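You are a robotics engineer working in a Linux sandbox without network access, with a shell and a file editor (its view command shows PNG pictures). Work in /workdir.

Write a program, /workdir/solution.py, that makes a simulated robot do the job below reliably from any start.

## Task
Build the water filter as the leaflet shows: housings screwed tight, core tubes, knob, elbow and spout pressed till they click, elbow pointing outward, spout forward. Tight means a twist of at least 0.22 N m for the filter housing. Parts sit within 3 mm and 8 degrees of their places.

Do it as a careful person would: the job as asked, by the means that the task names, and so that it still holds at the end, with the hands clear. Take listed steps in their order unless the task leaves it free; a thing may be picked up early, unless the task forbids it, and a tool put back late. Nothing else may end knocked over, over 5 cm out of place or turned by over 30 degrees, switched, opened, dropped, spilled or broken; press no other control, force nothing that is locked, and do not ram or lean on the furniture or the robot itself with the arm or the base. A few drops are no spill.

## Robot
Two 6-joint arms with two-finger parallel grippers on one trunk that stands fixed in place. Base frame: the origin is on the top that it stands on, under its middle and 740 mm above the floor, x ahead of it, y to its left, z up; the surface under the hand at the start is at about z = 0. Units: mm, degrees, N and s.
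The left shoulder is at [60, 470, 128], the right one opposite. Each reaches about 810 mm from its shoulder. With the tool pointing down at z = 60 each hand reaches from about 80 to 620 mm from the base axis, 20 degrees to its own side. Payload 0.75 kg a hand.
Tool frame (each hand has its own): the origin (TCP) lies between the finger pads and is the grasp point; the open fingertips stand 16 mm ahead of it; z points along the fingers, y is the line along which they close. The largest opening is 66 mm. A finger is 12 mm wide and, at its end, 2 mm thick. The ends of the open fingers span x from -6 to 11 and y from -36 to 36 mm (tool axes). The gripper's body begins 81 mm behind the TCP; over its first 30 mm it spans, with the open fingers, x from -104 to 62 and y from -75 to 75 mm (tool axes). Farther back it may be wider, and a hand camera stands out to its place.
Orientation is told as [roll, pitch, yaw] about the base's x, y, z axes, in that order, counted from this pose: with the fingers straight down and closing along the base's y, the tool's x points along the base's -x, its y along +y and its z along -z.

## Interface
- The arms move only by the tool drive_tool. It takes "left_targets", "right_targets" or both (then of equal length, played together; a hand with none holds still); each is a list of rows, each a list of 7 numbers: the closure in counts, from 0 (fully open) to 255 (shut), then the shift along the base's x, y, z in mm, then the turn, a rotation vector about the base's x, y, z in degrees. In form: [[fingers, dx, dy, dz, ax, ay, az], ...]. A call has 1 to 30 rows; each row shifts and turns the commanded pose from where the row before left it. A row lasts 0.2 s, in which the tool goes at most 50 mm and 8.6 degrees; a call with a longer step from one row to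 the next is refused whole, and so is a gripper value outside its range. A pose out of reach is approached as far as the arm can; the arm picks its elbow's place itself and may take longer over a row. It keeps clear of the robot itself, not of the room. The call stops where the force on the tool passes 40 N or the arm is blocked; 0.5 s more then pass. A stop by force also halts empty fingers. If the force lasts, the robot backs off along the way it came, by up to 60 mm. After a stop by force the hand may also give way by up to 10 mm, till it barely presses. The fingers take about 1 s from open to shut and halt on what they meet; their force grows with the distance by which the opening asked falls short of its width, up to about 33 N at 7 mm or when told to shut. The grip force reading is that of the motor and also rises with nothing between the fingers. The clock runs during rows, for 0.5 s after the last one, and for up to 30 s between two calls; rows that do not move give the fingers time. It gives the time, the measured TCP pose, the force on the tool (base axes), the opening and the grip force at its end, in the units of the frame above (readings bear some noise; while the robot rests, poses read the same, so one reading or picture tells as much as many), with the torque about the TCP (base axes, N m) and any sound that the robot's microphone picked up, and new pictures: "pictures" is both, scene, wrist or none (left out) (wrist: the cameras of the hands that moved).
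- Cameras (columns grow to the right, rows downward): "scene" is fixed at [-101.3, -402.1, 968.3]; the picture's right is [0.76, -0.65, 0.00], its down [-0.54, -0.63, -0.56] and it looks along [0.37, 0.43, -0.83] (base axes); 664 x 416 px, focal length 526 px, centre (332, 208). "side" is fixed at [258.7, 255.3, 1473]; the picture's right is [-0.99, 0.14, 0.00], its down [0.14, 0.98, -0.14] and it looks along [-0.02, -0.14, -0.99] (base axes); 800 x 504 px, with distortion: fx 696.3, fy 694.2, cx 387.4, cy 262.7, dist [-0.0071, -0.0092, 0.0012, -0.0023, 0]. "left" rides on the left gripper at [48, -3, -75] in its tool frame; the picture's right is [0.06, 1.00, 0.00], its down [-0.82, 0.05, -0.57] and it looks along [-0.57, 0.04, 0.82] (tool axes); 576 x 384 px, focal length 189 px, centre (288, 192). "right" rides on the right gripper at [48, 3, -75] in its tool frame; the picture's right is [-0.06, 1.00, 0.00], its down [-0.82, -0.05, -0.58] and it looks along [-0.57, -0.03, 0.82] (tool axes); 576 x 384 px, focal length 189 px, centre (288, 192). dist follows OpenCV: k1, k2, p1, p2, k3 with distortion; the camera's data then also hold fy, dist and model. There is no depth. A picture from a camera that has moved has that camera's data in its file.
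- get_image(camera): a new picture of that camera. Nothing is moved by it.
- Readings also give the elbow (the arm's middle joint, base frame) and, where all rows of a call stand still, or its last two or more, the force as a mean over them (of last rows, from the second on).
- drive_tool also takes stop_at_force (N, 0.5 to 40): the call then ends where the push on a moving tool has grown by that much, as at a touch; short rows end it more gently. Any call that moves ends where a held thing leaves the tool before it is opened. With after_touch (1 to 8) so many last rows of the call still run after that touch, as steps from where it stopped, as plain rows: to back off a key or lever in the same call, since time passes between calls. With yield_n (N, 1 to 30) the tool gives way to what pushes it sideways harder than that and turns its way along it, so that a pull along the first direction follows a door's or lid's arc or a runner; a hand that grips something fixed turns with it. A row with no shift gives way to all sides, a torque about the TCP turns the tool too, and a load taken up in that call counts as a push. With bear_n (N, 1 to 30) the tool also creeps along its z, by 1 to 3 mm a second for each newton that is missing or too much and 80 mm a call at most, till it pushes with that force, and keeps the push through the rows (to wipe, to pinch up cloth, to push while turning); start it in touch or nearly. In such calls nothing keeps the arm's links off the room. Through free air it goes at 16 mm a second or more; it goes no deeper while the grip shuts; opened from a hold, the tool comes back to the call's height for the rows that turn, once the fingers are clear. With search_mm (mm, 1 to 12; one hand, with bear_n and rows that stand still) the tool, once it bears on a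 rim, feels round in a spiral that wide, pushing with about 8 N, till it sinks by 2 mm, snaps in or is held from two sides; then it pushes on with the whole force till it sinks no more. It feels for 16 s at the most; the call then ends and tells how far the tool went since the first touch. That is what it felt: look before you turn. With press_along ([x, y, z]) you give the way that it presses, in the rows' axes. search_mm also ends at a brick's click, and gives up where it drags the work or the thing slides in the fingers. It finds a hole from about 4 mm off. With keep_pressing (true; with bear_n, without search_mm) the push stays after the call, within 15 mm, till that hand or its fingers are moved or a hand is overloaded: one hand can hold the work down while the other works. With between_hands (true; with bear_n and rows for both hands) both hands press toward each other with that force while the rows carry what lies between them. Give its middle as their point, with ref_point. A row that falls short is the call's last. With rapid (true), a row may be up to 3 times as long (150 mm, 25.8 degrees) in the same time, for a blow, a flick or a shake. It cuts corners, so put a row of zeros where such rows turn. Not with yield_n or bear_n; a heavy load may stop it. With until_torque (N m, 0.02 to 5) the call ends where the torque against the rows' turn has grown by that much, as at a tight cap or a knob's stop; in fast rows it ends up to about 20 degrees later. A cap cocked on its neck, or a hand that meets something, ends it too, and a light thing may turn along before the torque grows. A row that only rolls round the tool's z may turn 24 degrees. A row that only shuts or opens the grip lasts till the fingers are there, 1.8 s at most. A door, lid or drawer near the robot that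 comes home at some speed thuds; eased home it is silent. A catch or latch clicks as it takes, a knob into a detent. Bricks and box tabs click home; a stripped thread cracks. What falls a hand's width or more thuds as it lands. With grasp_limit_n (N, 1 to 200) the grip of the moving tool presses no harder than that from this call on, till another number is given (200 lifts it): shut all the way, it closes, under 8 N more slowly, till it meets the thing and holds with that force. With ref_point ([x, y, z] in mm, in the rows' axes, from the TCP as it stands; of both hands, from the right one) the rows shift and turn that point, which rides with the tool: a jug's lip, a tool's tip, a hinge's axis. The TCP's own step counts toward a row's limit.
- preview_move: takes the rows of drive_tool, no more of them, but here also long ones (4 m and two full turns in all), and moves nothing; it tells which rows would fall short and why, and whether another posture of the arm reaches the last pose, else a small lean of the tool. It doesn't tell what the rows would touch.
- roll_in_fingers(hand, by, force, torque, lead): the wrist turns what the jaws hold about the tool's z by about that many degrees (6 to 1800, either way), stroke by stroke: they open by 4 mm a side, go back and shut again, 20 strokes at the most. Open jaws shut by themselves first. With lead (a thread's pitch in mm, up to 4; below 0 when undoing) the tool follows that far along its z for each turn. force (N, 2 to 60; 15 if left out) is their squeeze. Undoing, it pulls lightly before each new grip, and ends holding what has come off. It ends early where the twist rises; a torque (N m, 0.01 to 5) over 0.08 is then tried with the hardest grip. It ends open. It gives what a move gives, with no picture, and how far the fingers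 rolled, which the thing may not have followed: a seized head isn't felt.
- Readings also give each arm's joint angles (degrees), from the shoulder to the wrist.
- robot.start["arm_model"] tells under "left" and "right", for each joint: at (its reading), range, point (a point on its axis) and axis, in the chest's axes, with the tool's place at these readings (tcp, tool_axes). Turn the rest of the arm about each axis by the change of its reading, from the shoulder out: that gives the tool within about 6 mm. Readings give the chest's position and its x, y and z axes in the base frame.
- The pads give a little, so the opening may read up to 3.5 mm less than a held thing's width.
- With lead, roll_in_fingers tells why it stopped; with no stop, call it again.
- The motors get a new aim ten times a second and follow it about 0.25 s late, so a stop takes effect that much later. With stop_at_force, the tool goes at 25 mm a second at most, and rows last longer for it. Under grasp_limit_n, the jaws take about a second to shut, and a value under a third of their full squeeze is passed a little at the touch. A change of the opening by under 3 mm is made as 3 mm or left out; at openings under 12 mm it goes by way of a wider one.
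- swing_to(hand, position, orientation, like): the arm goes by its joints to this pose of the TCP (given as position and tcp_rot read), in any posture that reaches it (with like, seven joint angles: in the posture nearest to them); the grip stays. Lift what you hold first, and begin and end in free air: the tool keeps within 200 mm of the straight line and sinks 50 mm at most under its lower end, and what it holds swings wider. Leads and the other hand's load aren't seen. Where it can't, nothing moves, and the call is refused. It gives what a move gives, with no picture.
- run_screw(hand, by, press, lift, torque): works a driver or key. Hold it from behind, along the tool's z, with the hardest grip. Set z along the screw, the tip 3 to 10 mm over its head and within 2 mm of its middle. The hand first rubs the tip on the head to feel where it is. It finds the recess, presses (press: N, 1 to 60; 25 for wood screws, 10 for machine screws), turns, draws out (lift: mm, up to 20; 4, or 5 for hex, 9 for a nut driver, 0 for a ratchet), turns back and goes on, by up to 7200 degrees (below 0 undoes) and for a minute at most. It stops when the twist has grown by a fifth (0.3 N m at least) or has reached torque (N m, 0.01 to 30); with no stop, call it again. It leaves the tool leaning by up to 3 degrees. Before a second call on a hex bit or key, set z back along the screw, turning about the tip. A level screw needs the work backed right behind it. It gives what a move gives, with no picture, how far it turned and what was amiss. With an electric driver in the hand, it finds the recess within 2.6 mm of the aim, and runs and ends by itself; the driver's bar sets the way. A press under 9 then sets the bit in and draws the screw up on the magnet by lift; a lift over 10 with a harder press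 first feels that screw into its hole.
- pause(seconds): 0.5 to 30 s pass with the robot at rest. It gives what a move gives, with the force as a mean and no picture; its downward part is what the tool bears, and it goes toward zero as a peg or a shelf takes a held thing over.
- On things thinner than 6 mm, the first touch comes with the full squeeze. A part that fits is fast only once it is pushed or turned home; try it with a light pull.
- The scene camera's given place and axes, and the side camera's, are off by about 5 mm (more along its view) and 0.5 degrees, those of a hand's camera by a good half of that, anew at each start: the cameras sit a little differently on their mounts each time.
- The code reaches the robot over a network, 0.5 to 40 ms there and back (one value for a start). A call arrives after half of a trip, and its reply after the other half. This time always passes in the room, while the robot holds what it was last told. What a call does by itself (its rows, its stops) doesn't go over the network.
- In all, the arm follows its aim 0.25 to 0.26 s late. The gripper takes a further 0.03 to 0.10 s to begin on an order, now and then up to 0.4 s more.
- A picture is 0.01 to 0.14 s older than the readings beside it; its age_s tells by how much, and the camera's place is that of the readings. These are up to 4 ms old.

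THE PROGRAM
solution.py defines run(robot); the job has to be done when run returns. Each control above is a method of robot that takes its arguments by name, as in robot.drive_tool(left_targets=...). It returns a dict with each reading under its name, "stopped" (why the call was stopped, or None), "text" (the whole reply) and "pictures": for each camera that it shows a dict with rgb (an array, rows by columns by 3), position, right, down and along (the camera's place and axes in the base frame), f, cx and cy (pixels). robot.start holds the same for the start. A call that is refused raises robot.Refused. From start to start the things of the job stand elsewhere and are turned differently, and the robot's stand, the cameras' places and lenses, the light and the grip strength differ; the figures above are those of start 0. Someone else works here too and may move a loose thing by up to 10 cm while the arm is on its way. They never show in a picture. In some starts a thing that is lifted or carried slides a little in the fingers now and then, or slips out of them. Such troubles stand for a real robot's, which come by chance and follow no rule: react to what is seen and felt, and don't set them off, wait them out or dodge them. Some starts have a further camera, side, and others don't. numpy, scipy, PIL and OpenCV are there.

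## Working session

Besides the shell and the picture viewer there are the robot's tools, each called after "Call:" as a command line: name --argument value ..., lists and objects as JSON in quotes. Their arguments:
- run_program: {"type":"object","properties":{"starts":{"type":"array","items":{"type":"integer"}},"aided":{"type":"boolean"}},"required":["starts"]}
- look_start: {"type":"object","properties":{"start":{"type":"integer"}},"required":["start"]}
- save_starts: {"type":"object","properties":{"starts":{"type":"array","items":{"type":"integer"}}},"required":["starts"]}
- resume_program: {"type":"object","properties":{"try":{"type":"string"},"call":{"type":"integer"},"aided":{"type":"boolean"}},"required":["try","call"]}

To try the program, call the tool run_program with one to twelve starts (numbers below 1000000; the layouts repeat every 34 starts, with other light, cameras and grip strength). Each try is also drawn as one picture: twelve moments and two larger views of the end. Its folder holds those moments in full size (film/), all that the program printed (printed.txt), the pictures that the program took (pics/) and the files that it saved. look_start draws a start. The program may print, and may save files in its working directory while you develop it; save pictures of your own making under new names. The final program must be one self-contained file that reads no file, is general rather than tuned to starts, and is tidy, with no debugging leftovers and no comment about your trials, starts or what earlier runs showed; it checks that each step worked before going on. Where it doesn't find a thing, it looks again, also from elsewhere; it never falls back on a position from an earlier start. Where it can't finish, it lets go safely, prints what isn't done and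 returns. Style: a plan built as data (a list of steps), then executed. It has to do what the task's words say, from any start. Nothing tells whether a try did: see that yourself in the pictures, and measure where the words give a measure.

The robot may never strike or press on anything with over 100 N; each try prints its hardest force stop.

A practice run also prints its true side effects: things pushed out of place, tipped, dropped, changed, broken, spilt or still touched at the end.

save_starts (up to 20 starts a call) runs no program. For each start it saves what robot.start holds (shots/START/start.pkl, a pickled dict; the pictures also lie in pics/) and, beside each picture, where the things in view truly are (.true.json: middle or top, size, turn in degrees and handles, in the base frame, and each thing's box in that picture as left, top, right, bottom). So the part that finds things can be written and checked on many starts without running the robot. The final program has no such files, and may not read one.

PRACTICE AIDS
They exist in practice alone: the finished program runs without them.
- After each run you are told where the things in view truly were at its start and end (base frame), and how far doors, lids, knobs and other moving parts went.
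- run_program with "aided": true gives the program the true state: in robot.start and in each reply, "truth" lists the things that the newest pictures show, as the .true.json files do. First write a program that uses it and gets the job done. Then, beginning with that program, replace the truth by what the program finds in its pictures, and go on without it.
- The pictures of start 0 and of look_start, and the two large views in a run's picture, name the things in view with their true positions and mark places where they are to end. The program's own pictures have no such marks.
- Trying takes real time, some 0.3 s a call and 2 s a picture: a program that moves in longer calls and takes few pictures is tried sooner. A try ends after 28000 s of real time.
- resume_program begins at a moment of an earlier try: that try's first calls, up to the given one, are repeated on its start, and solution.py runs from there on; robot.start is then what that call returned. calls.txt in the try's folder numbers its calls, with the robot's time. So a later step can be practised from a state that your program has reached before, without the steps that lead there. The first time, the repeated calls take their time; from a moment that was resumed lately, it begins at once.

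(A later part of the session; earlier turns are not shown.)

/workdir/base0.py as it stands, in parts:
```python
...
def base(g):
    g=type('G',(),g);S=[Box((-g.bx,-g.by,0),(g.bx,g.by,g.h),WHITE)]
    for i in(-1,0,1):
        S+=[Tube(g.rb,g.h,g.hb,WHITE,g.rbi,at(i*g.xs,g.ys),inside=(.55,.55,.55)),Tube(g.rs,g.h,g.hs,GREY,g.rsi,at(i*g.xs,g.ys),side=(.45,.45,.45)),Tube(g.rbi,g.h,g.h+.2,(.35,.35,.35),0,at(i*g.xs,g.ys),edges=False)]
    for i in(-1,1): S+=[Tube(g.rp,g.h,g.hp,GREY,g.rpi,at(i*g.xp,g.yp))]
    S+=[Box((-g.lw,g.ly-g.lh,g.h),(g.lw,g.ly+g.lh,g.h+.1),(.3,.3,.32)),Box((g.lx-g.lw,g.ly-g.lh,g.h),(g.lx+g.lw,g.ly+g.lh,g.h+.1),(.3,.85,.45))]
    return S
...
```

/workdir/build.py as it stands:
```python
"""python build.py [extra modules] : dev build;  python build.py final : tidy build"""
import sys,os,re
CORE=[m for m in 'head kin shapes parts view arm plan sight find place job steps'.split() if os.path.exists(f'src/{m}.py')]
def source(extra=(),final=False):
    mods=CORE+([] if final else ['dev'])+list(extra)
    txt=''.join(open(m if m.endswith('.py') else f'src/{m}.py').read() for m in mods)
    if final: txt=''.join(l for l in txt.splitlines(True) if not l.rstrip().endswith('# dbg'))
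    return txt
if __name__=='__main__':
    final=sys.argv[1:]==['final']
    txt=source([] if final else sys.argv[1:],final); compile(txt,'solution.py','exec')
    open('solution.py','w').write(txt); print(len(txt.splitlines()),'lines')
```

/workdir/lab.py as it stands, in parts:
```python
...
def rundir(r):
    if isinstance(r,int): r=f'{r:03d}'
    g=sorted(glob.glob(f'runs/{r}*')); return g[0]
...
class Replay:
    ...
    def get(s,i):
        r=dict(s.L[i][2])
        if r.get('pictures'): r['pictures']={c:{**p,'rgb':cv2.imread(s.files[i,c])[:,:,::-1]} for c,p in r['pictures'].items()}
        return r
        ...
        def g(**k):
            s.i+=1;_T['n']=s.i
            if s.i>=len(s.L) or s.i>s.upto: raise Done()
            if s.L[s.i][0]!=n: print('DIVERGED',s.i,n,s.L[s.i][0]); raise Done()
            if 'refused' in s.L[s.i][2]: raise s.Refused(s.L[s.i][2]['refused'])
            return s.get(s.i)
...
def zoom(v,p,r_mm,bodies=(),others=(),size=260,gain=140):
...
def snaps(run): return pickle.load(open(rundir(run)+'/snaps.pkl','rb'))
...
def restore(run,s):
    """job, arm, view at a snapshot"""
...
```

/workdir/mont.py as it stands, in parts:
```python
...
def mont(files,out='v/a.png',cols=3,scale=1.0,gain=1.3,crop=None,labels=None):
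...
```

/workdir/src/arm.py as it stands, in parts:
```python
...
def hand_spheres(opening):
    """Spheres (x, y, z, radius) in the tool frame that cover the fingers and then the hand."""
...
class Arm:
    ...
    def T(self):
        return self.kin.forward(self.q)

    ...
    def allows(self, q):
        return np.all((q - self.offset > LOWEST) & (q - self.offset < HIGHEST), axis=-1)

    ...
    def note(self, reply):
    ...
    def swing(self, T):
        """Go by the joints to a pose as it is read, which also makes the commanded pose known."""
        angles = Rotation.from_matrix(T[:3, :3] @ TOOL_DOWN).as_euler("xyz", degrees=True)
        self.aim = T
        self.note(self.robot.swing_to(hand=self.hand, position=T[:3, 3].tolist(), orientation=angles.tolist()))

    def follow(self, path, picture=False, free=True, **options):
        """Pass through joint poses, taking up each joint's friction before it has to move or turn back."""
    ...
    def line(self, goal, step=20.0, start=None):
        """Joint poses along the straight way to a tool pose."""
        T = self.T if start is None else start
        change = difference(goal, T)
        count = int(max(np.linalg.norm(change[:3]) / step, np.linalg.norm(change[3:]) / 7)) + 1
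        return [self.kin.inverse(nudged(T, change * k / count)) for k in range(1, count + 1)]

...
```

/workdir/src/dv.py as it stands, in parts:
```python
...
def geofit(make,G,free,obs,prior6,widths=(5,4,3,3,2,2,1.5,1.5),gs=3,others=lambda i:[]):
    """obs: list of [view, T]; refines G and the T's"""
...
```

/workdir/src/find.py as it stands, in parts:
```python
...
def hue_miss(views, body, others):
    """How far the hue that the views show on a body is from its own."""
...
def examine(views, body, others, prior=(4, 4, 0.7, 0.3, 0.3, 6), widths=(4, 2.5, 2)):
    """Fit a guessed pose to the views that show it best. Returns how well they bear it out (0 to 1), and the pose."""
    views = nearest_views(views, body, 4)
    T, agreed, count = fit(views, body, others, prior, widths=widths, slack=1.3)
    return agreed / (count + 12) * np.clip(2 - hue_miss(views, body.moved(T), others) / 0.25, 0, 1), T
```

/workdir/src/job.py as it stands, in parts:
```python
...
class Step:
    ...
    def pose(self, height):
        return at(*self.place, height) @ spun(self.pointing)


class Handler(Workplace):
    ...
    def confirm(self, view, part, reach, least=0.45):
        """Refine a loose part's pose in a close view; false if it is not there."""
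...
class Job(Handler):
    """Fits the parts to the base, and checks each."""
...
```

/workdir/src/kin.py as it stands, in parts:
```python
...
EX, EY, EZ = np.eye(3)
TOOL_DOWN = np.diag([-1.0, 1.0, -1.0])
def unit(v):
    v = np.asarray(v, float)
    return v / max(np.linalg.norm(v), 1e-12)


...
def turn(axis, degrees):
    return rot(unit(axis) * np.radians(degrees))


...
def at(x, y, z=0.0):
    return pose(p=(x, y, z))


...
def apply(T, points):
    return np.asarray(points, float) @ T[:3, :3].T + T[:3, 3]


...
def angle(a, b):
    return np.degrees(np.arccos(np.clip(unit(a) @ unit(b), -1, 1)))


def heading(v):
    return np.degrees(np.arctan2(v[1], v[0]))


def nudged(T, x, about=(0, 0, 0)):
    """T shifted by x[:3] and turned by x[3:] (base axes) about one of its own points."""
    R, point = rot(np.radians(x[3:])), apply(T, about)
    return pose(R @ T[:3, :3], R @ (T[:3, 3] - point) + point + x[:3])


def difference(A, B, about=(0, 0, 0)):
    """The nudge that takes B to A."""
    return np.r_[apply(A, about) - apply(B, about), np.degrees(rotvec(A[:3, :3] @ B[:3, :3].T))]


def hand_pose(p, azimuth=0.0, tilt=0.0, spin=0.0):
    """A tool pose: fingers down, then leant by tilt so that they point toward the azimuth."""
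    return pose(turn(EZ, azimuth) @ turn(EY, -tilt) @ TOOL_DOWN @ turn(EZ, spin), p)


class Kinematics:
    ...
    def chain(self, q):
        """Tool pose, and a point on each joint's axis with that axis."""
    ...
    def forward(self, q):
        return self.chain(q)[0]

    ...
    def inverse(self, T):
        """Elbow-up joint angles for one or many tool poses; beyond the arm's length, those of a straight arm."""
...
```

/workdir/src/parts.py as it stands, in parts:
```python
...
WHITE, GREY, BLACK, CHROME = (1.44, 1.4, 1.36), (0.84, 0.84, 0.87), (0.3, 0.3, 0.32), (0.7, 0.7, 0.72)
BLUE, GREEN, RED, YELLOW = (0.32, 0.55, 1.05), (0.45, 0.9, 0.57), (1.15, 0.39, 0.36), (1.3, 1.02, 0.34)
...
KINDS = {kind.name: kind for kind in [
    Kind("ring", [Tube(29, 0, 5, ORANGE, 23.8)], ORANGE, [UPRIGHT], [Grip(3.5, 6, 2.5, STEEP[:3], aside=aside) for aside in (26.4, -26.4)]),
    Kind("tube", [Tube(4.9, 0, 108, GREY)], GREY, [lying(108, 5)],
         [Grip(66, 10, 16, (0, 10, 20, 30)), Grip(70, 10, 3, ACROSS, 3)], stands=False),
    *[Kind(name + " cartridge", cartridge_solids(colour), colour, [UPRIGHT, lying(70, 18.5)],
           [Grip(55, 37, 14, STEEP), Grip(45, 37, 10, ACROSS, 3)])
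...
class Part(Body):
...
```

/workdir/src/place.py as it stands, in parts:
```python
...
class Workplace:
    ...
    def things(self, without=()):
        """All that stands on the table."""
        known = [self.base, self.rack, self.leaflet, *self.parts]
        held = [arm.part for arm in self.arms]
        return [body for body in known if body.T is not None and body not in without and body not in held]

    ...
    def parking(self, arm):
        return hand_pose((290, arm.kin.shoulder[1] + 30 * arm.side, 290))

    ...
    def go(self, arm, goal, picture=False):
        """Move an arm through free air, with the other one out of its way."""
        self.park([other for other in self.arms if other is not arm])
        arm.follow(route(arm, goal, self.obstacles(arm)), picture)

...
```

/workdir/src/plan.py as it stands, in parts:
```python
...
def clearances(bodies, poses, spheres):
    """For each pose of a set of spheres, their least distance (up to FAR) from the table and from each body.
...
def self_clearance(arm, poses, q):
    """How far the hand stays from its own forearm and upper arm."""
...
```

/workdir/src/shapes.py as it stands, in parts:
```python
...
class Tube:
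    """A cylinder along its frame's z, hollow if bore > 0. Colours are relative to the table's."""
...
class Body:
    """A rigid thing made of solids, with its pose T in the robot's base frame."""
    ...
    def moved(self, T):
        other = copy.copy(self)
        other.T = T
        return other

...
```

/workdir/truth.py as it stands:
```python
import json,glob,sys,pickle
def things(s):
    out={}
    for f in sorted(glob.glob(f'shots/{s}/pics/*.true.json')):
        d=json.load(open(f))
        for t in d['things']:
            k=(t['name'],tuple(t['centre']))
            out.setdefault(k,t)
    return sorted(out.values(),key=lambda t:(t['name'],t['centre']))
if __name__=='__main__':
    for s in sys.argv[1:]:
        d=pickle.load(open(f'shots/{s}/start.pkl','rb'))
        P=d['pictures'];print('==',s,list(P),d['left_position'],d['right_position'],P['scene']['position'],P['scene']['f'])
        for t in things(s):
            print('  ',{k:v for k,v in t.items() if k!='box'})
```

```bash
cd /workdir && cat > t19.py <<'EOF'
exec(open('lab.py').read())
for run in sys.argv[1:]:
    last=None;rows=[]
    for s in snaps(run):
        if s['tag']!='confirm' or s['reach']<8: continue
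        name=s['parts'][s['part']][0];key=(name,tuple((s['parts'][s['part']][1][:2,3]/15).round()))
        if key==last or name in('spout','housing','tube'): continue
        last=key
        j,arm,v=restore(run,s);p=j.parts[s['part']];j.confirm(v,p,s['reach'],0.0)
        nominal={'ring':16}.get(name,0)
        best=max((examine([v],p.moved(nudged(p.T,np.r_[unit(v.eye-p.T[:3,3])*d,0,0,0])),j.things([p]),(8,8,8,.3,.3,3),(4,2.5,1.5,1.5)) for d in (-5,0,5)),key=lambda o:o[0])
        r=np.linalg.norm(arm.kin.chain(arm.q)[1][4][:2]-arm.kin.shoulder[:2])
        if best[0]>.5: rows.append((arm.hand[0],int(r),name[:5],best[1][2,3]-nominal,best[0]))
    print(run,' '.join(f'{h}{r}:{n}{z:+.1f}' for h,r,n,z,sc in sorted(rows)))
EOF
python t19.py 013_start0 013_start13 013_start30 013_start10; grep -h calibrated runs/013_start{0,13,30,10}/trace.txt | grep -E "calibrated 1[2-4]" | sed -E 's/  +/ /g; s/\[ /[/g'
```

```text
013_start0 l159:ring+0.4 l272:ring+0.9 l327:ring+1.6 l483:disc+0.3 l497:elbow+3.7 r221:white+0.3 r349:green+2.0 r375:knob-0.2 r395:strai-3.6 r498:black+0.2 r505:disc-0.2 r513:strai+0.0 r560:valve-2.9 r573:disc-0.0
013_start13 l174:ring-0.0 l244:ring+1.2 l352:ring+2.8 l542:disc+6.0 r128:white+0.9 r329:green+1.4 r412:strai-2.7 r435:black+0.6 r520:disc+0.7
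013_start30 l232:ring-0.0 l316:ring-1.0 l401:ring-1.3 l411:elbow+8.8 l502:strai-0.9 l517:disc+0.8 l533:disc+0.5 l536:green+1.1 l537:elbow+2.3 l562:strai-4.1 r158:black+1.6 r288:knob-0.1 r291:valve-1.5 r457:disc+0.7 r522:valve-6.2 r522:white-1.1
013_start10 l212:ring+0.2 l306:ring+0.3 l423:strai-1.7 l447:disc+1.6 l460:valve-2.7 l471:black+1.3 l524:green+1.4 l538:disc+0.5 l548:white+1.4 r200:knob+0.0 r368:knob+0.4 r565:disc-0.3
[28] calibrated 12 [0.02 0.14 -0.04 0.75 -0.24 0.01 -1.19 1.97 3.43 1.21 0.12 0.23 -2.17 -0.62 -0.77] [0.39 0.5 0.46 0.53 0.85 0.37]
[28] calibrated 13 [0.12 0.01 0.03 0.77 -0.24 0.01 -1.19 1.97 3.41 1.17 0.15 0.19 -2.16 -0.59 -0.86] [0.4 0.52 0.44 0.51 0.84 0.37]
[28] calibrated 14 [0.12 -0.1 0.07 0.77 -0.23 -0.01 -1.19 1.96 3.34 1.15 0.15 0.19 -2.18 -0.59 -0.98] [0.45 0.51 0.44 0.49 0.92 0.35]
[28] calibrated 12 [-1.11 -0.25 -0.17 1.46 -0.46 -0.29 -3.11 1.75 -0.19 0.54 0.17 -0.12 -0.78 0.25 -1.16] [0.61 0.42 0.63 0.41 1.11 0.32]
[28] calibrated 13 [0.59 0.1 0.1 1.52 -0.45 -0.3 -3.11 1.75 -0.23 0.44 0.27 -0.25 -0.75 0.34 -1.37] [0.59 0.45 0.62 0.46 1.11 0.29]
[28] calibrated 14 [0.3 0.16 0.02 1.56 -0.46 -0.29 -3.11 1.75 -0.21 0.42 0.36 -0.4 -0.77 0.39 -1.43] [0.59 0.52 0.59 0.49 1.1 0.29]
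[28] calibrated 12 [-1.46 -0.79 -0.16 -2.35 0.29 -0.23 4.98 -1.14 0.44 1.01 0.2 -0.25 -2.33 0.14 1.17] [0.69 0.55 0.48 0.49 0.95 0.21]
[28] calibrated 13 [0.42 0.02 0.11 -2.31 0.31 -0.26 4.98 -1.13 0.38 0.95 0.27 -0.39 -2.35 0.25 1.01] [0.63 0.63 0.49 0.51 0.93 0.23]
[28] calibrated 14 [0.15 -0.28 0.11 -2.31 0.36 -0.34 4.98 -1.12 0.28 0.95 0.27 -0.38 -2.41 0.27 0.87] [0.59 0.62 0.53 0.51 0.96 0.26]
[28] calibrated 12 [-1.96 -0.98 -0.3 1.34 -0.19 0.09 -2.33 3.25 -0.32 0.67 -0.12 0.23 -1.12 1.84 -2.03] [0.48 0.5 0.47 0.63 0.92 0.38]
[28] calibrated 13 [0.33 0.17 0.05 1.39 -0.19 0.1 -2.33 3.26 -0.32 0.6 -0.03 0.09 -1.06 1.92 -2.14] [0.48 0.5 0.48 0.61 0.97 0.37]
[28] calibrated 14 [0.29 0.09 0.07 1.44 -0.19 0.09 -2.33 3.25 -0.34 0.58 0.04 -0.03 -1.1 1.97 -2.24] [0.47 0.49 0.45 0.58 0.97 0.35]
```

```bash
cd /workdir && python - <<'EOF'
import json,glob
seen={}
for f in sorted(glob.glob('shots/*/pics/*.true.json'))[:60]:
    d=json.load(open(f))
    L=d if isinstance(d,list) else d.get('things',d)
    for t in (L if isinstance(L,list) else L.values()):
        n=t.get('name','')
        if any(k in n for k in('strain','valve','elbow','knob','spout')): seen.setdefault(n,set()).add(str({k:v for k,v in t.items() if k in('size',)}))
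for k,v in seen.items(): print(k,list(v)[:4])
EOF
cat > t20.py <<'EOF'
"""python t20.py tag name runs... : zoom on snapshots"""
exec(open('lab.py').read())
ims=[];L=[];tag,names=sys.argv[1],sys.argv[2].split(',')
for run in sys.argv[3:]:
    for s in snaps(run):
        if s['tag']!=tag: continue
        k=s['held'][0] if tag=='held' else s['part']
        if not any(n in s['parts'][k][0] for n in names): continue
        j,arm,v=restore(run,s);p=j.parts[k]
        if tag=='held': p=p.moved(arm.T@arm.carried)
        elif tag=='confirm': j.confirm(v,p,s['reach'],0.0)
        else: p=p.moved(j.base.T@p.seat)
        ims.append(zoom(v,apply(p.T,p.centre),p.reach*1.35+6,[p],j.things([j.parts[k]]),size=230));L.append(f"{run[9:]}/{s['n']}")
mont(ims[:20],labels=L[:20],cols=5,scale=1,gain=1)
EOF
python t20.py held strainer,valve,elbow 013_start30 013_start10 013_start0
```

```text
inlet strainer ["{'size': [16.0, 16.0, 18.0]}"]
check valve ["{'size': [16.0, 16.0, 18.0]}"]
```

View /workdir/v/a.png

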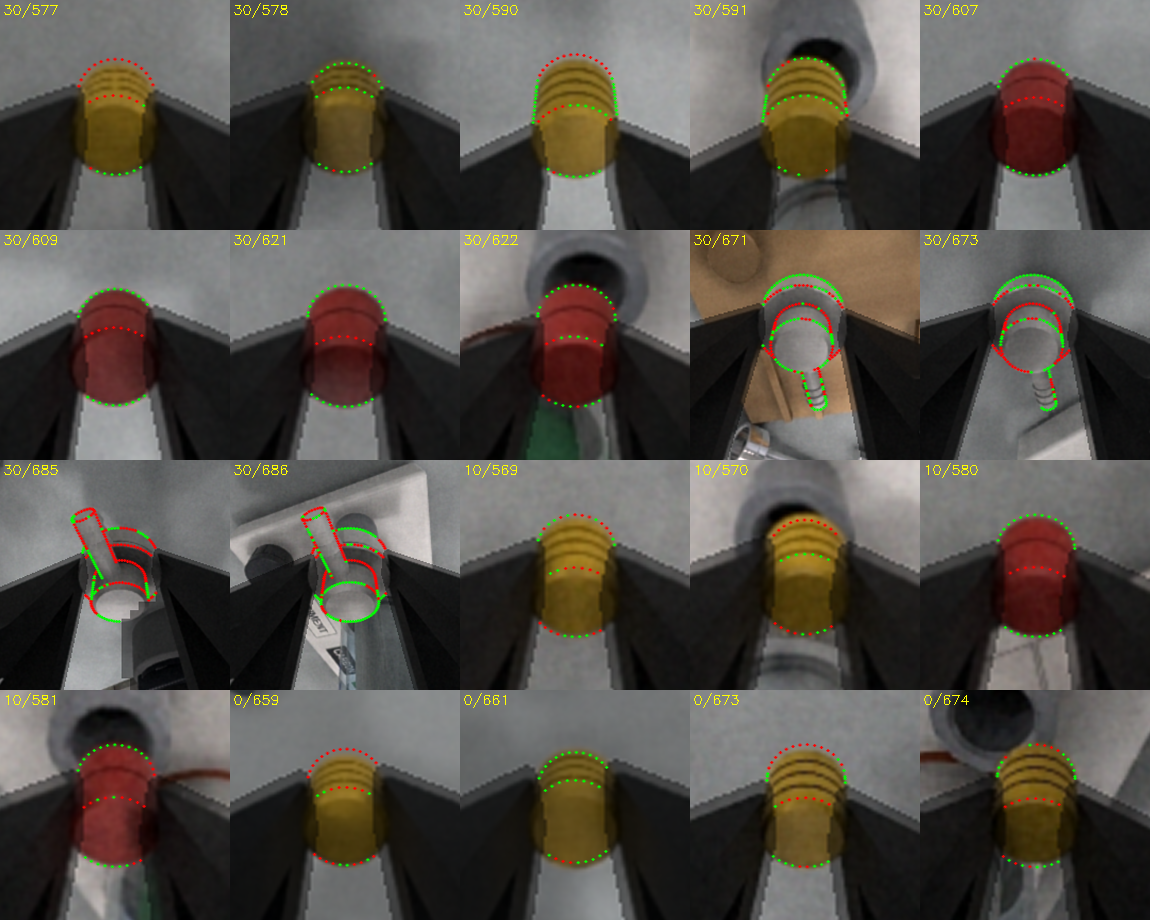

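```bash
cd /workdir && cat > t21.py <<'EOF'
exec(open('lab.py').read())
def obs(name):
    O=[]
    for run in ('013_start0','013_start30','013_start10'):
        for s in snaps(run):
            if s['tag']=='confirm' and s['parts'][s['part']][0]==name:
                j,arm,v=restore(run,s);p=j.parts[s['part']]
                if j.confirm(v,p,s['reach'],0.5): T=p.T.copy();T[2,3]=0 if T[2,3]<5 else 8;O.append([v,T])
    return O
O=obs('valve');geofit(lambda G:[Tube(G['r'],0,G['h'],RED)],dict(r=7.7,h=18),['r','h'],O,(2,2,.05,.05,.05,.05),widths=(3,2,1.5,1.5))
O=obs('strainer');geofit(lambda G:[Tube(G['r'],0,G['h'],YELLOW)],dict(r=7.6,h=18),['r','h'],O,(2,2,.05,.05,.05,.05),widths=(1.5,1.5,1.5))
O=obs('knob');geofit(lambda G:[Tube(G['r'],0,G['h'],BLACK)],dict(r=13.1,h=15.5),['r','h'],O,(2,2,.05,.05,.05,.05),widths=(3,2,1.5,1.5))
O=obs('elbow');geofit(lambda G:[Tube(G['r'],0,G['h'],WHITE),Tube(G['r2'],G['h'],G['h2'],WHITE),Tube(G['r3'],0,G['l'],WHITE,0,pose(turn(EY,90),(0,0,19.6)))],dict(r=17.4,h=12.5,r2=10.7,h2=25.2,r3=3.4,l=33),['r','h','r2','h2','r3','l'],O,(2,2,.05,.05,.05,3),widths=(4,3,2,1.5,1.5))
EOF
python t21.py; python t20.py confirm elbow,spout 013_start30 013_start0
```

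```text
rms 0.23 r=7.80(0.02) h=16.20(0.08)
rms 0.35 r=7.92(0.02) h=15.27(0.12)
rms 0.24 r=13.13(0.02) h=15.36(0.08)
rms 0.37 r=17.69(0.03) h=12.12(0.10) r2=11.03(0.02) h2=25.20(0.07) r3=3.83(0.02) l=33.76(0.07)
```

View /workdir/v/a.png

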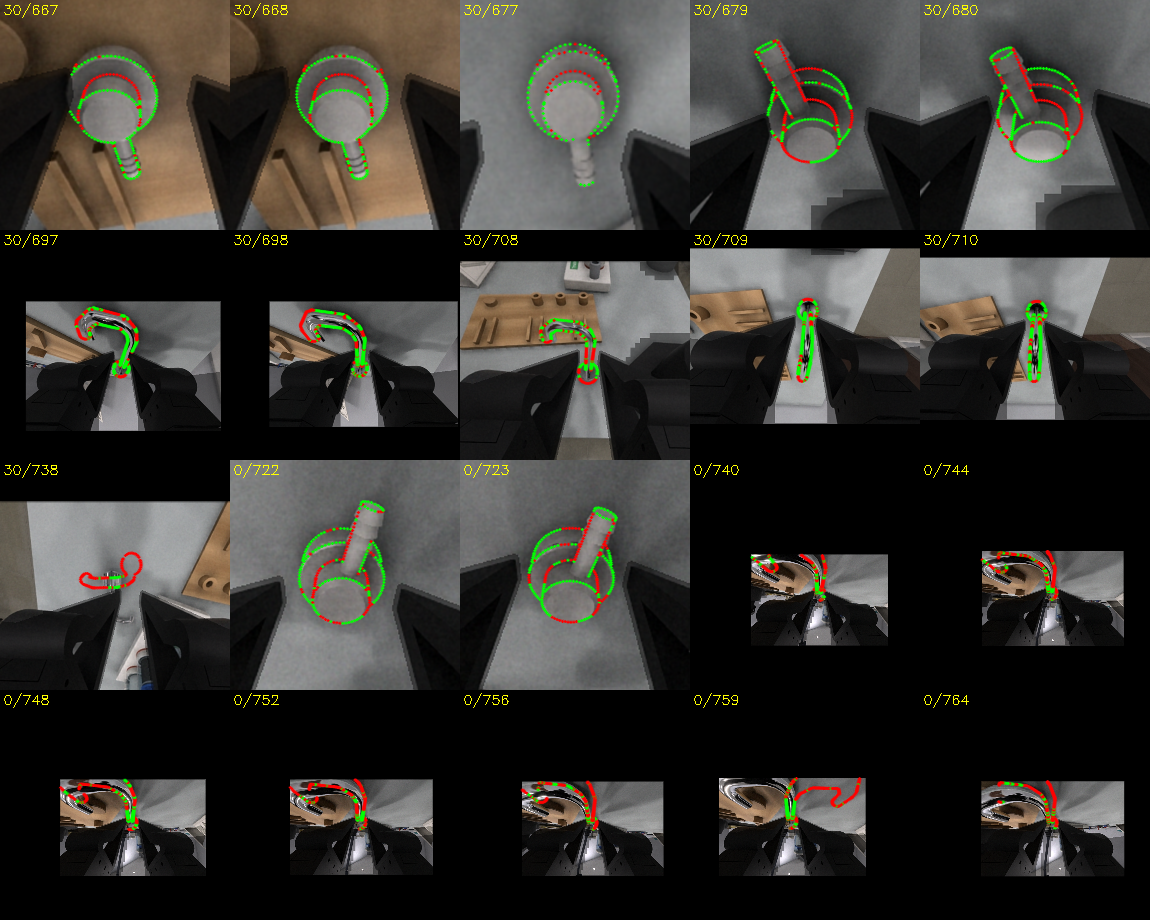

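```bash
cd /workdir && cat > x4.py <<'EOF'


def main(robot):
    job = Job(robot)
    for arm in job.arms:
        arm.swing(job.parking(arm))
    rng, data = np.random.default_rng(int(robot.start["left_position"][0] * 10)), []
    for arm in job.arms:
        while len(data) < 200 * (1 + (arm.side < 0)):
            near = rng.random() < 0.65
            centre = arm.kin.shoulder[:2] if near else np.zeros(2)
            p = centre + (turn(EZ, rng.uniform(-110, 60) * arm.side if near else rng.uniform(-80, 110) * arm.side) @ EX)[:2] * rng.uniform(115, 240)
            goal = hand_pose((*p, rng.uniform(15, 120)), rng.uniform(0, 360), rng.choice([0, 10, 20, 30, 45]), rng.choice([0, 180]))
            q = arm.kin.inverse(goal)
            ins = at(*(unit(np.r_[p - centre, 0]) * 80)) @ goal
            if not (arm.allows(q) and arm.allows(arm.kin.inverse(at(0, 0, 100) @ ins))): continue
            gap = clearances(job.fixtures, goal[None], hand_spheres(66)).min()
            if not -15 < gap or (gap > 24.9 and rng.random() < 0.7): continue
            a, b = arm.kin.inverse(arm.aim), arm.kin.inverse(at(0, 0, 100) @ ins)
            poses = [arm.kin.forward(a + (b - a) * k / 8) for k in range(1, 9)] + [at(0, 0, 50) @ ins] + [nudged(ins, difference(goal, ins) * k / 16) for k in range(17)]
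            rows = [[0, *difference(B, A).tolist()] for A, B in zip([arm.aim] + poses, poses)]
            try: text = robot.preview_move(**{arm.hand + "_targets": rows})["text"]
            except robot.Refused as e: text = "REFUSED " + str(e)
            data.append((arm.hand, np.array(poses), text))
    pickle.dump(data, open("previews.pkl", "wb"))
    for t in list({d[2][:25]: d[2] for d in data}.values())[:4]: print(t[:400])
    arm = job.arms[1]
    job.go(arm, hand_pose((250, -250, 60), 30, 20))
    for k in range(3):
        t0, T0 = arm.reply["t"], arm.T
        angles = Rotation.from_matrix(arm.aim[:3, :3] @ TOOL_DOWN).as_euler("xyz", degrees=True)
        arm.note(robot.swing_to(hand=arm.hand, position=arm.aim[:3, 3].tolist(), orientation=angles.tolist(), like=arm.reply["right_joint angles"]))
        print(arm.reply["t"] - t0, difference(arm.T, T0), [l for l in arm.reply["text"].split("\n") if not l.startswith(("left", "right", "chest"))])
        arm.follow(arm.line(at(20, 0, -10) @ arm.T))
EOF
python build.py x4.py
```

```text
2016 lines
```

Call:
run_program --starts '[0,6]'

```text
start 0: the program ran to its end; ended at 29 s after 409 calls; force stops 0; side effects: filter housing1 is still touched; picture: runs/014_start0/film.png
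truly, at the start (base frame, mm): filter base middle [308.0, 10.0, 29.0], turned -90.0 degrees; seal ring middle [205.0, 358.0, 19.0], turned -80.0 degrees; white cartridge middle [268.0, -252.0, 35.0], turned 70.0 degrees; top disc middle [431.0, -78.0, 8.0], turned -8.0 degrees; seal ring middle [298.0, 375.0, 19.0], turned -80.0 degrees; black cartridge middle [478.0, -140.0, 35.0], turned 0.0 degrees; top disc middle [150.0, -1.0, 8.0], turned 37.0 degrees; seal ring middle [392.0, 391.0, 19.0], turned -80.0 degrees; green cartridge middle [189.0, -149.0, 35.0], turned 152.0 degrees; top disc middle [440.0, 6.0, 8.0], turned 3.0 degrees; inlet strainer middle [451.0, -393.0, 9.0], turned -61.0 degrees; check valve middle [485.0, -49.0, 9.0], turned 33.0 degrees; core tube middle [205.0, 269.0, 62.0], turned -80.0 degrees; filter housing middle [71.0, -149.0, 28.0], turned -92.0 degrees; core tube middle [260.0, 279.0, 62.0], turned -80.0 degrees; filter housing middle [376.0, -306.0, 28.0], turned -26.0 degrees
truly, at the end (base frame, mm): filter base middle [308.0, 10.0, 29.0], turned -90.0 degrees; seal ring middle [205.0, 358.0, 19.0], turned -80.0 degrees; white cartridge middle [268.0, -252.0, 35.0], turned 70.0 degrees; top disc middle [431.0, -78.0, 8.0], turned -8.0 degrees; seal ring middle [298.0, 375.0, 19.0], turned -80.0 degrees; black cartridge middle [478.0, -140.0, 35.0], turned 0.0 degrees; top disc middle [150.0, -1.0, 8.0], turned 37.0 degrees; seal ring middle [392.0, 391.0, 19.0], turned -80.0 degrees; green cartridge middle [189.0, -149.0, 35.0], turned 152.0 degrees; top disc middle [440.0, 6.0, 8.0], turned 3.0 degrees; inlet strainer middle [451.0, -393.0, 9.0], turned -61.0 degrees; check valve middle [485.0, -49.0, 9.0], turned 33.0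 degrees; core tube middle [205.0, 269.0, 62.0], turned -80.0 degrees; filter housing middle [71.0, -149.0, 28.0], turned -92.0 degrees; core tube middle [260.0, 279.0, 62.0], turned -80.0 degrees; filter housing middle [396.0, -310.0, 28.0], turned 63.0 degrees
every row is in reach
left hand would fall short: row 21, 22, 23, 24, 25, 26 (row 21: the arm would meet the robot's body; short by 7.0 mm and 0.0 degrees; no clear posture reaches the last pose from here; it does with the tool turned by [22.0, 21.0, 0.0] degrees about the base axes)
right hand would fall short: row 26 (row 26: the arm would meet the robot's body; short by 8.0 mm and 0.0 degrees; no clear posture reaches the last pose from here; it does with the tool turned by [15.0, 3.0, 3.0] degrees about the base axes)
0.6999999999999993 [ 0.5   0.   -2.2  -0.13  0.04 -0.23] ['t: 24.5']
0.7999999999999972 [ 0.7  0.5  0.   0.  -0.  -0. ] ['t: 26.4']
0.6999999999999993 [ 1.2  1.  -1.4  0.  -0.  -0.1] ['t: 28.3']
calls 409 real 76 cpu 4

start 6: the program ran to its end; ended at 21 s after 409 calls; force stops 0; side effects: none; picture: runs/014_start6/film.png
truly, at the start (base frame, mm): filter base middle [236.0, -53.0, 29.0], turned 2.0 degrees; seal ring middle [243.0, 334.0, 19.0], turned -98.0 degrees; white cartridge middle [301.0, -172.0, 35.0], turned 84.0 degrees; top disc middle [270.0, 116.0, 8.0], turned 55.0 degrees; seal ring middle [337.0, 321.0, 19.0], turned -98.0 degrees; black cartridge middle [462.0, -108.0, 35.0], turned -110.0 degrees; top disc middle [419.0, 137.0, 8.0], turned -82.0 degrees; seal ring middle [432.0, 308.0, 19.0], turned -98.0 degrees; green cartridge middle [379.0, -266.0, 35.0], turned -138.0 degrees; top disc middle [379.0, 64.0, 8.0], turned -23.0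 degrees; inlet strainer middle [213.0, 111.0, 9.0], turned 54.0 degrees; check valve middle [449.0, -332.0, 9.0], turned -163.0 degrees; core tube middle [217.0, 250.0, 62.0], turned -98.0 degrees; filter housing middle [177.0, -258.0, 28.0], turned -158.0 degrees; core tube middle [271.0, 242.0, 62.0], turned -98.0 degrees; filter housing middle [333.0, -352.0, 28.0], turned 176.0 degrees
truly, at the end (base frame, mm): filter base middle [236.0, -53.0, 29.0], turned 2.0 degrees; seal ring middle [243.0, 334.0, 19.0], turned -98.0 degrees; white cartridge middle [301.0, -172.0, 35.0], turned 84.0 degrees; top disc middle [270.0, 116.0, 8.0], turned 55.0 degrees; seal ring middle [337.0, 321.0, 19.0], turned -98.0 degrees; black cartridge middle [462.0, -108.0, 35.0], turned -110.0 degrees; top disc middle [419.0, 137.0, 8.0], turned -82.0 degrees; seal ring middle [432.0, 308.0, 19.0], turned -98.0 degrees; green cartridge middle [379.0, -266.0, 35.0], turned -138.0 degrees; top disc middle [379.0, 64.0, 8.0], turned -23.0 degrees; inlet strainer middle [213.0, 111.0, 9.0], turned 54.0 degrees; check valve middle [449.0, -332.0, 9.0], turned -163.0 degrees; core tube middle [217.0, 250.0, 62.0], turned -98.0 degrees; filter housing middle [164.0, -259.0, 28.0], turned -123.0 degrees; core tube middle [271.0, 242.0, 62.0], turned -98.0 degrees; filter housing middle [333.0, -352.0, 28.0], turned 176.0 degrees
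every row is in reach
left hand would fall short: row 26 (row 26: the arm would meet the robot's body; short by 5.0 mm and 0.0 degrees; no clear posture reaches the last pose from here; it does with the tool turned by [4.0, 14.0, -2.0] degrees about the base axes)
right hand would fall short: row 26 (row 26: the arm would meet the robot's body; short by 7.0 mm and 0.0 degrees; no clear posture reaches the last pose from here; it does with the tool turned by [-11.0, 0.0, -11.0] degrees about the base axes)
0.7000000000000011 [-0.1   0.8  -0.8   0.13 -0.04 -0.06] ['t: 16.3']
0.7000000000000028 [ 0.9   0.3  -0.8   0.05 -0.09 -0.1 ] ['t: 18.1']
0.6999999999999993 [ 0.4   0.4  -0.5   0.08  0.05  0.04] ['t: 19.9']
calls 409 real 72 cpu 4
```

```bash
cd /workdir && cat > t22.py <<'EOF'
exec(open('lab.py').read())
import re
j=Job(Replay(rundir('014_start0')));A={a.hand:a for a in j.arms}
B=[];F=[]
for r in('014_start0','014_start6'):
    for h,P,t in pickle.load(open(rundir(r)+'/previews.pkl','rb')):
        m=re.search(r'fall short: row (\d+)',t)
        if m:
            k=int(m.group(1))-1
            if "robot's body" in t.split(';')[0] and k>9: B.append((h,P[k]));F.append((h,P[k-1]))
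        else: F.append((h,P[-1]))
def feats(L):
    out=[]
    for h,T in L:
        a=A[h];q=a.kin.inverse(T);S=hand_spheres(66);pts=apply(T,S[:,:3])
        own=j.fixtures[1 if h=='left' else 2]
        col=Body('c',[own.solids[1]],own.T);g=col.gap(pts)-S[:,3];gm=j.fixtures[0].gap(pts)-S[:,3]
        plate=Body('c',[own.solids[0],own.solids[2]],own.T);gp=plate.gap(pts)-S[:,3]
        out.append((g.min(),len(S)-g.argmin(),gm.min(),len(S)-gm.argmin(),gp.min(),self_clearance(a,T[None],q[None])[0],q[2],q[4]))
    return np.array(out)
b,f=feats(B),feats(F);print(len(b),len(f))
np.set_printoptions(precision=0,suppress=True)
nb=b[b[:,0]<b[:,2]];print('blocked near shoulder',len(nb));print(nb[np.argsort(-nb[:,0])][:25][:,[0,1,4,5,6,7]].astype(int).tolist())
print(np.percentile(nb[:,0],[0,25,50,75,90,100]))
nb=b[b[:,0]>=b[:,2]];print('blocked near mast',len(nb));print(nb[np.argsort(-nb[:,2])][:14][:,[2,3,5,6,7]].astype(int).tolist())
print('free: column gap',np.percentile(f[:,0],[0,5,10,25]),'mast gap',np.percentile(f[:,2],[0,2,5,10]),'self',np.percentile(f[:,5],[0,2,5]))
EOF
python t22.py
```

```text
216 797
blocked near shoulder 215
[[55, 105, 49, 67, 137, 86], [53, 27, 11, 86, 144, 65], [52, 33, 9, 84, 144, 67], [51, 7, 23, 82, 146, 60], [50, 7, 22, 85, 146, 66], [50, 63, 66, 67, 138, 85], [49, 87, 2, 81, 142, 71], [49, 37, 13, 35, 142, 76], [49, 81, 7, 84, 145, 67], [49, 57, 23, 73, 140, 80], [48, 63, 25, 78, 142, 74], [48, 6, 12, 78, 147, 63], [47, 97, 2, 36, 141, 75], [47, 79, 16, 43, 145, 70], [45, 13, 38, 76, 147, 68], [45, 6, 8, 76, 148, 59], [45, 20, 27, 61, 148, 57], [44, 75, 11, 78, 147, 61], [44, 31, 26, 49, 145, 68], [44, 7, 44, 66, 159, 50], [44, 13, 27, 75, 153, 44], [44, 20, 18, 80, 156, 54], [43, 7, 29, 73, 148, 56], [43, 14, 29, 53, 150, 62], [43, 111, 19, 74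, 144, 73]]
[-13.  18.  28.  38.  44.  56.]
blocked near mast 1
[[29, 2, 58, 53, 79]]
free: column gap [-15.   4.  13.  29.] mast gap [-15.  -3.  11.  31.] self [-15.  24.  32.]
```

```bash
cd /workdir && cat >> t22.py <<'EOF'
def rad(L,z): return np.array([[np.linalg.norm(apply(T,(0,0,z))[:2]-A[h].kin.shoulder[:2]),apply(T,(0,0,z))[2],heading(apply(T,(0,0,z))[:2]-A[h].kin.shoulder[:2])*A[h].side] for h,T in L])
Bs=[x for x,g in zip(B,b) if g[0]<g[2]]
im=np.full((500,1200,3),255,'uint8')
for k,z in enumerate((0,-60,-120,-200)):
    rb,rf=rad(Bs,z),rad(F,z);print(z,np.percentile(rb[:,0],[0,50,90,100]),np.percentile(rf[:,0],[0,5,25]))
    for R,c in((rf,(0,160,0)),(rb,(0,0,255))):
        for r,h,_ in R:
            if r<290: cv2.circle(im,(int(k*300+r),int(490-h*1.3)),2,c,-1)
    for r in(0,100,200): cv2.line(im,(k*300+r,0),(k*300+r,500),(180,)*3)
for h in(0,100,200,300): cv2.line(im,(0,int(490-h*1.3)),(1200,int(490-h*1.3)),(180,)*3)
cv2.imwrite('v/a.png',im)
EOF
python t22.py | tail -4
```

```text
0 [124. 163. 200. 259.] [115. 140. 167.]
-60 [116. 165. 183. 239.] [112. 138. 168.]
-120 [ 97. 166. 189. 219.] [101. 133. 167.]
-200 [ 82. 169. 213. 261.] [ 82. 121. 165.]
```

View /workdir/v/a.png

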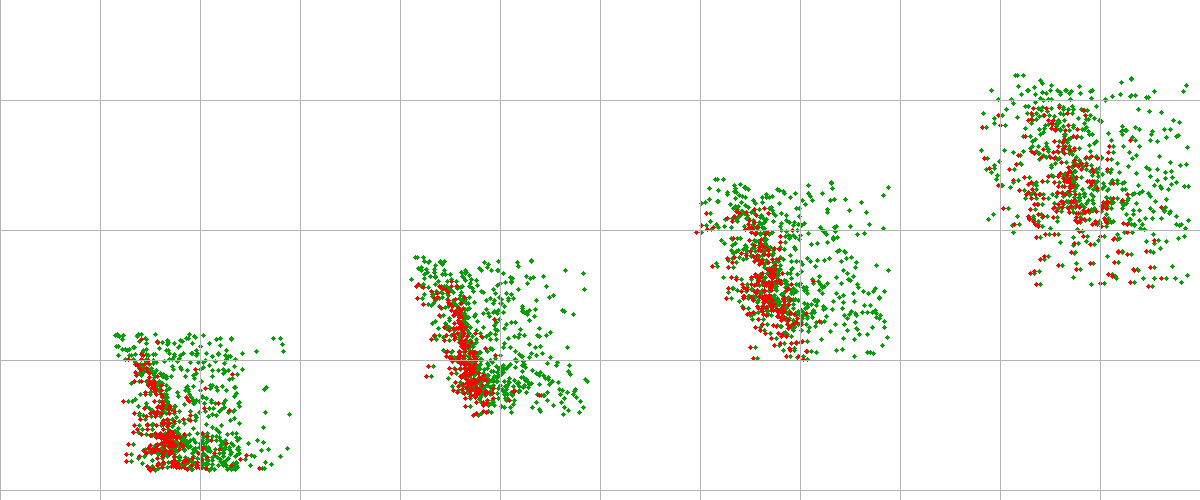

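```bash
cd /workdir && cat >> t22.py <<'EOF'
print()
best=[]
for z in (-40,-50,-60,-70,-80):
  for h0 in (0,20,40,60,80):
    d=lambda L:np.array([np.linalg.norm(apply(T,(0,0,z))-np.r_[A[h].kin.shoulder[:2],h0]) for h,T in L])
    db=d(Bs);best.append((np.percentile(db,85)-np.percentile(db,35),z,h0,np.percentile(db,[50,90,95,98])))
best.sort(key=lambda x:x[0]);print(best[:3])
_,z,h0,_=best[0];d=lambda L:np.array([np.linalg.norm(apply(T,(0,0,z))-np.r_[A[h].kin.shoulder[:2],h0]) for h,T in L]);db=d(Bs)
for k in np.argsort(-db)[:14]:
    h,T=Bs[k];print(int(db[k]),h,(T[:3,3]-np.r_[A[h].kin.shoulder[:2],0]),A[h].kin.inverse(T),feats([Bs[k]])[0][[0,4,5]])
EOF
python t22.py | tail -15; ls shots | wc -l; cat truth.py | head -30
```

```text
[(np.float64(11.519577097453634), -80, 40, array([186., 196., 203., 211.])), (np.float64(11.630949769147009), -70, 60, array([176., 187., 190., 202.])), (np.float64(11.639701361316469), -70, 40, array([182., 193., 198., 206.]))]
238 right [240. -99.  17.] [-26. -11. 151.  15.  21. 152.] [41. 51. 74.]
215 left [157. 170.  19.] [ 36. -15. 154.  28.  29. 116.] [41. 53. 74.]
214 right [119. -70.  96.] [-43. -15. 138.   8.  86.  14.] [50. 66. 67.]
212 right [133. -78.  76.] [ -4.  -2. 137. -20.  86. -20.] [56. 49. 67.]
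211 left [ -63. -232.   24.] [-90. -17. 159. -54.  23. -94.] [29. 32. 68.]
210 left [ 191. -132.   89.] [-65. -34. 161.  61.  41.  82.] [19. 53. 51.]
210 right [  95. -114.  100.] [-31. -27. 144. -15.  77. -42.] [31. 69. 71.]
209 left [  -9. -141.  104.] [-113.  -28.  143.   14.   80. -141.] [26. 66. 42.]
206 left [ 94. 113.  91.] [  24.  -19.  143.   19.   81. -147.] [36. 58. 38.]
204 right [124. -84.  87.] [ -8. -18. 143. -20.  79. 146.] [36. 54. 40.]
204 left [103. 107.  97.] [ 58. -34. 147. -10.  71. -64.] [22. 66. 57.]
201 left [ 207. -134.   27.] [-60. -12. 164.  95.  35.  41.] [30.  1. 87.]
201 left [151.  32.  80.] [ 21. -27. 146.  -7.  69. -41.] [37. 51. 73.]
201 left [  -6. -229.   61.] [-56. -23. 161. -67.  46. -59.] [39. 35. 77.]
34
import json,glob,sys,pickle
def things(s):
    out={}
    for f in sorted(glob.glob(f'shots/{s}/pics/*.true.json')):
        d=json.load(open(f))
        for t in d['things']:
            k=(t['name'],tuple(t['centre']))
            out.setdefault(k,t)
    return sorted(out.values(),key=lambda t:(t['name'],t['centre']))
if __name__=='__main__':
    for s in sys.argv[1:]:
        d=pickle.load(open(f'shots/{s}/start.pkl','rb'))
        P=d['pictures'];print('==',s,list(P),d['left_position'],d['right_position'],P['scene']['position'],P['scene']['f'])
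        for t in things(s):
            print('  ',{k:v for k,v in t.items() if k!='box'})
```

```bash
cd /workdir && python truth.py 23 | cut -c1-170; python - <<'EOF'
from truth import things
import numpy as np
o=[]
for s in range(34):
    T=things(s);d=[]
    for t in T:
        c=np.array(t['centre']);d.append((int(min(np.hypot(c[0]-60,c[1]-470),np.hypot(c[0]-60,c[1]+470))),t['name'],c[:2].astype(int).tolist()))
    o.append((min(d),s,len(T)))
print(sorted(o)[:14])
EOF
```

```text
== 23 ['scene', 'right', 'left', 'side'] [342.8, 240.4, 223.6] [347.6, -68.9, 221.1] [-321.5  572.3  621. ] 571.5
   {'name': 'black cartridge', 'centre': [487.0, -109.0, 35.0], 'size': [37.0, 37.0, 70.0], 'yaw': 8.0, 'tilt': 0, 'foot_top_z': [0.0, 70.0]}
   {'name': 'check valve', 'centre': [158.0, -342.0, 9.0], 'size': [16.0, 16.0, 18.0], 'yaw': -90.0, 'tilt': 0, 'foot_top_z': [0.0, 18.0]}
   {'name': 'core tube', 'centre': [136.0, 246.0, 62.0], 'size': [10.0, 10.0, 108.0], 'yaw': -92.0, 'tilt': 0, 'foot_top_z': [8.0, 116.0]}
   {'name': 'core tube', 'centre': [191.0, 245.0, 62.0], 'size': [10.0, 10.0, 108.0], 'yaw': -92.0, 'tilt': 0, 'foot_top_z': [8.0, 116.0]}
   {'name': 'filter base', 'centre': [142.0, 13.0, 29.0], 'size': [330.0, 125.0, 58.0], 'yaw': 90.0, 'tilt': 0, 'foot_top_z': [0.0, 58.0]}
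   {'name': 'filter housing', 'centre': [348.0, -341.0, 28.0], 'size': [57.0, 57.0, 116.0], 'yaw': 132.0, 'tilt': 90, 'foot_top_z': [0.0, 57.0]}
   {'name': 'filter housing', 'centre': [491.0, -283.0, 28.0], 'size': [57.0, 57.0, 116.0], 'yaw': 174.0, 'tilt': 90, 'foot_top_z': [0.0, 57.0]}
   {'name': 'green cartridge', 'centre': [406.0, -151.0, 35.0], 'size': [37.0, 37.0, 70.0], 'yaw': -156.0, 'tilt': 0, 'foot_top_z': [0.0, 70.0]}
   {'name': 'inlet strainer', 'centre': [238.0, -338.0, 9.0], 'size': [16.0, 16.0, 18.0], 'yaw': -172.0, 'tilt': 0, 'foot_top_z': [0.0, 18.0]}
   {'name': 'seal ring', 'centre': [154.0, 333.0, 19.0], 'size': [58.0, 58.0, 5.0], 'yaw': -92.0, 'tilt': 0, 'foot_top_z': [16.0, 21.0]}
   {'name': 'seal ring', 'centre': [249.0, 330.0, 19.0], 'size': [58.0, 58.0, 5.0], 'yaw': -92.0, 'tilt': 0, 'foot_top_z': [16.0, 21.0]}
   {'name': 'seal ring', 'centre': [344.0, 327.0, 19.0], 'size': [58.0, 58.0, 5.0], 'yaw': -92.0, 'tilt': 0, 'foot_top_z': [16.0, 21.0]}
   {'name': 'top disc', 'centre': [265.0, 53.0, 8.0], 'size': [42.0, 42.0, 16.0], 'yaw': 136.0, 'tilt': 0, 'foot_top_z': [0.0, 16.0]}
   {'name': 'top disc', 'centre': [341.0, 46.0, 8.0], 'size': [42.0, 42.0, 16.0], 'yaw': -79.0, 'tilt': 0, 'foot_top_z': [0.0, 16.0]}
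   {'name': 'top disc', 'centre': [457.0, -30.0, 8.0], 'size': [42.0, 42.0, 16.0], 'yaw': -43.0, 'tilt': 0, 'foot_top_z': [0.0, 16.0]}
   {'name': 'white cartridge', 'centre': [208.0, -244.0, 35.0], 'size': [37.0, 37.0, 70.0], 'yaw': -32.0, 'tilt': 0, 'foot_top_z': [0.0, 70.0]}
[((128, 'top disc', [187, 448]), 33, 16), ((136, 'top disc', [122, 348]), 3, 16), ((145, 'top disc', [148, 354]), 7, 16), ((161, 'check valve', [158, -342]), 23, 16), ((162, 'filter housing', [107, -314]), 9, 16), ((164, 'top disc', [223, 449]), 27, 16), ((166, 'check valve', [138, -323]), 28, 16), ((168, 'seal ring', [227, 446]), 24, 16), ((169, 'filter housing', [178, -348]), 2, 16), ((175, 'seal ring', [172, 335]), 20, 16), ((178, 'filter housing', [157, -320]), 26, 16), ((179, 'filter housing', [83, -292]), 21, 16), ((183, 'seal ring', [205, 358]), 0, 16), ((188, 'seal ring', [234, 398]), 1, 16)]
```

```bash
cd /workdir && for s in 0 10 30 13; do grep -E "FITTED .* housing" runs/013_start$s/trace.txt | sed -E 's/  +/ /g; s/\[ /[/g' | awk '{printf "%s/%s ", $5, $8} END{print ""}'; done; cat > t23.py <<'EOF'
exec(open('lab.py').read())
for run in ('013_start0','013_start30','013_start10'):
    for s in snaps(run):
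        if s['tag']=='fitted' and s['step'] in('inlet strainer','check valve'):
            j,arm,v=restore(run,s);p=j.parts[s['part']];p.solids[0].z1=16;p.T=j.base.T@p.seat
            other=Part(KINDS['valve' if p.name=='strainer' else 'strainer'],p.T)
            print(run,s['n'],p.name,round(hue_miss([v],p,j.things([p])),2),round(hue_miss([v],other,j.things([p])),2),round(hue_miss([v],Body('x',[Tube(7.8,0,16,BLACK)],p.T),j.things([p])),2),angle(v.eye-p.T[:3,3],EZ).round())
EOF
python t23.py; python t20.py fitted strainer,valve,ring 013_start30 013_start10 013_start0
```

```text
0.73/5.36 0.46/2.06 0.48/0.88 0.46/0.33 0.50/-1.69 0.45/-4.58 0.60/-3.11 0.58/9.57 0.37/3.18 0.49/2.81 0.45/0.88 0.49/-1.47 0.49/-3.89 0.54/-3.37 0.67/5.37 0.46/4.38 0.44/3.37 0.50/-0.07 0.52/-1.45 0.54/-2.25 0.70/-2.89 
0.61/5.67 0.41/1.64 0.42/-0.38 0.42/-2.6 0.43/-4.68 0.41/-3.3 0.53/-3.65 0.57/6.54 0.39/2.01 0.37/-0.41 0.40/-1.79 0.36/-2.44 0.48/-3.55 0.57/-2.75 0.61/6.02 0.37/0.84 0.32/-1.48 0.34/5.76 0.40/-2.99 0.45/-5.39 0.60/-3.3 
0.59/5.27 0.50/3.21 0.53/0.84 0.54/-0.62 0.59/-3.34 0.43/0.56 0.65/-3.03 0.64/4.59 0.48/3.08 0.47/0.65 0.45/-1.35 0.45/-3.48 0.46/-4.73 0.67/-4.03 0.69/3.42 0.49/1.66 0.49/-0.64 0.41/-2.67 0.41/-4.41 0.54/-4.36 0.65/-4.56 
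0.56/7.12 0.38/1.75 0.45/-0.06 0.42/-2.27 0.42/-0.59 0.43/-2.85 0.47/-1.89 
013_start0 683 strainer 0.18 0.55 0.54 25.0
013_start0 700 valve 0.37 0.46 0.45 23.0
013_start30 600 strainer 0.21 0.56 0.5 15.0
013_start30 629 valve 0.24 0.47 0.6 21.0
013_start10 576 strainer 0.19 0.55 0.51 15.0
013_start10 589 valve 0.24 0.49 0.57 22.0
```

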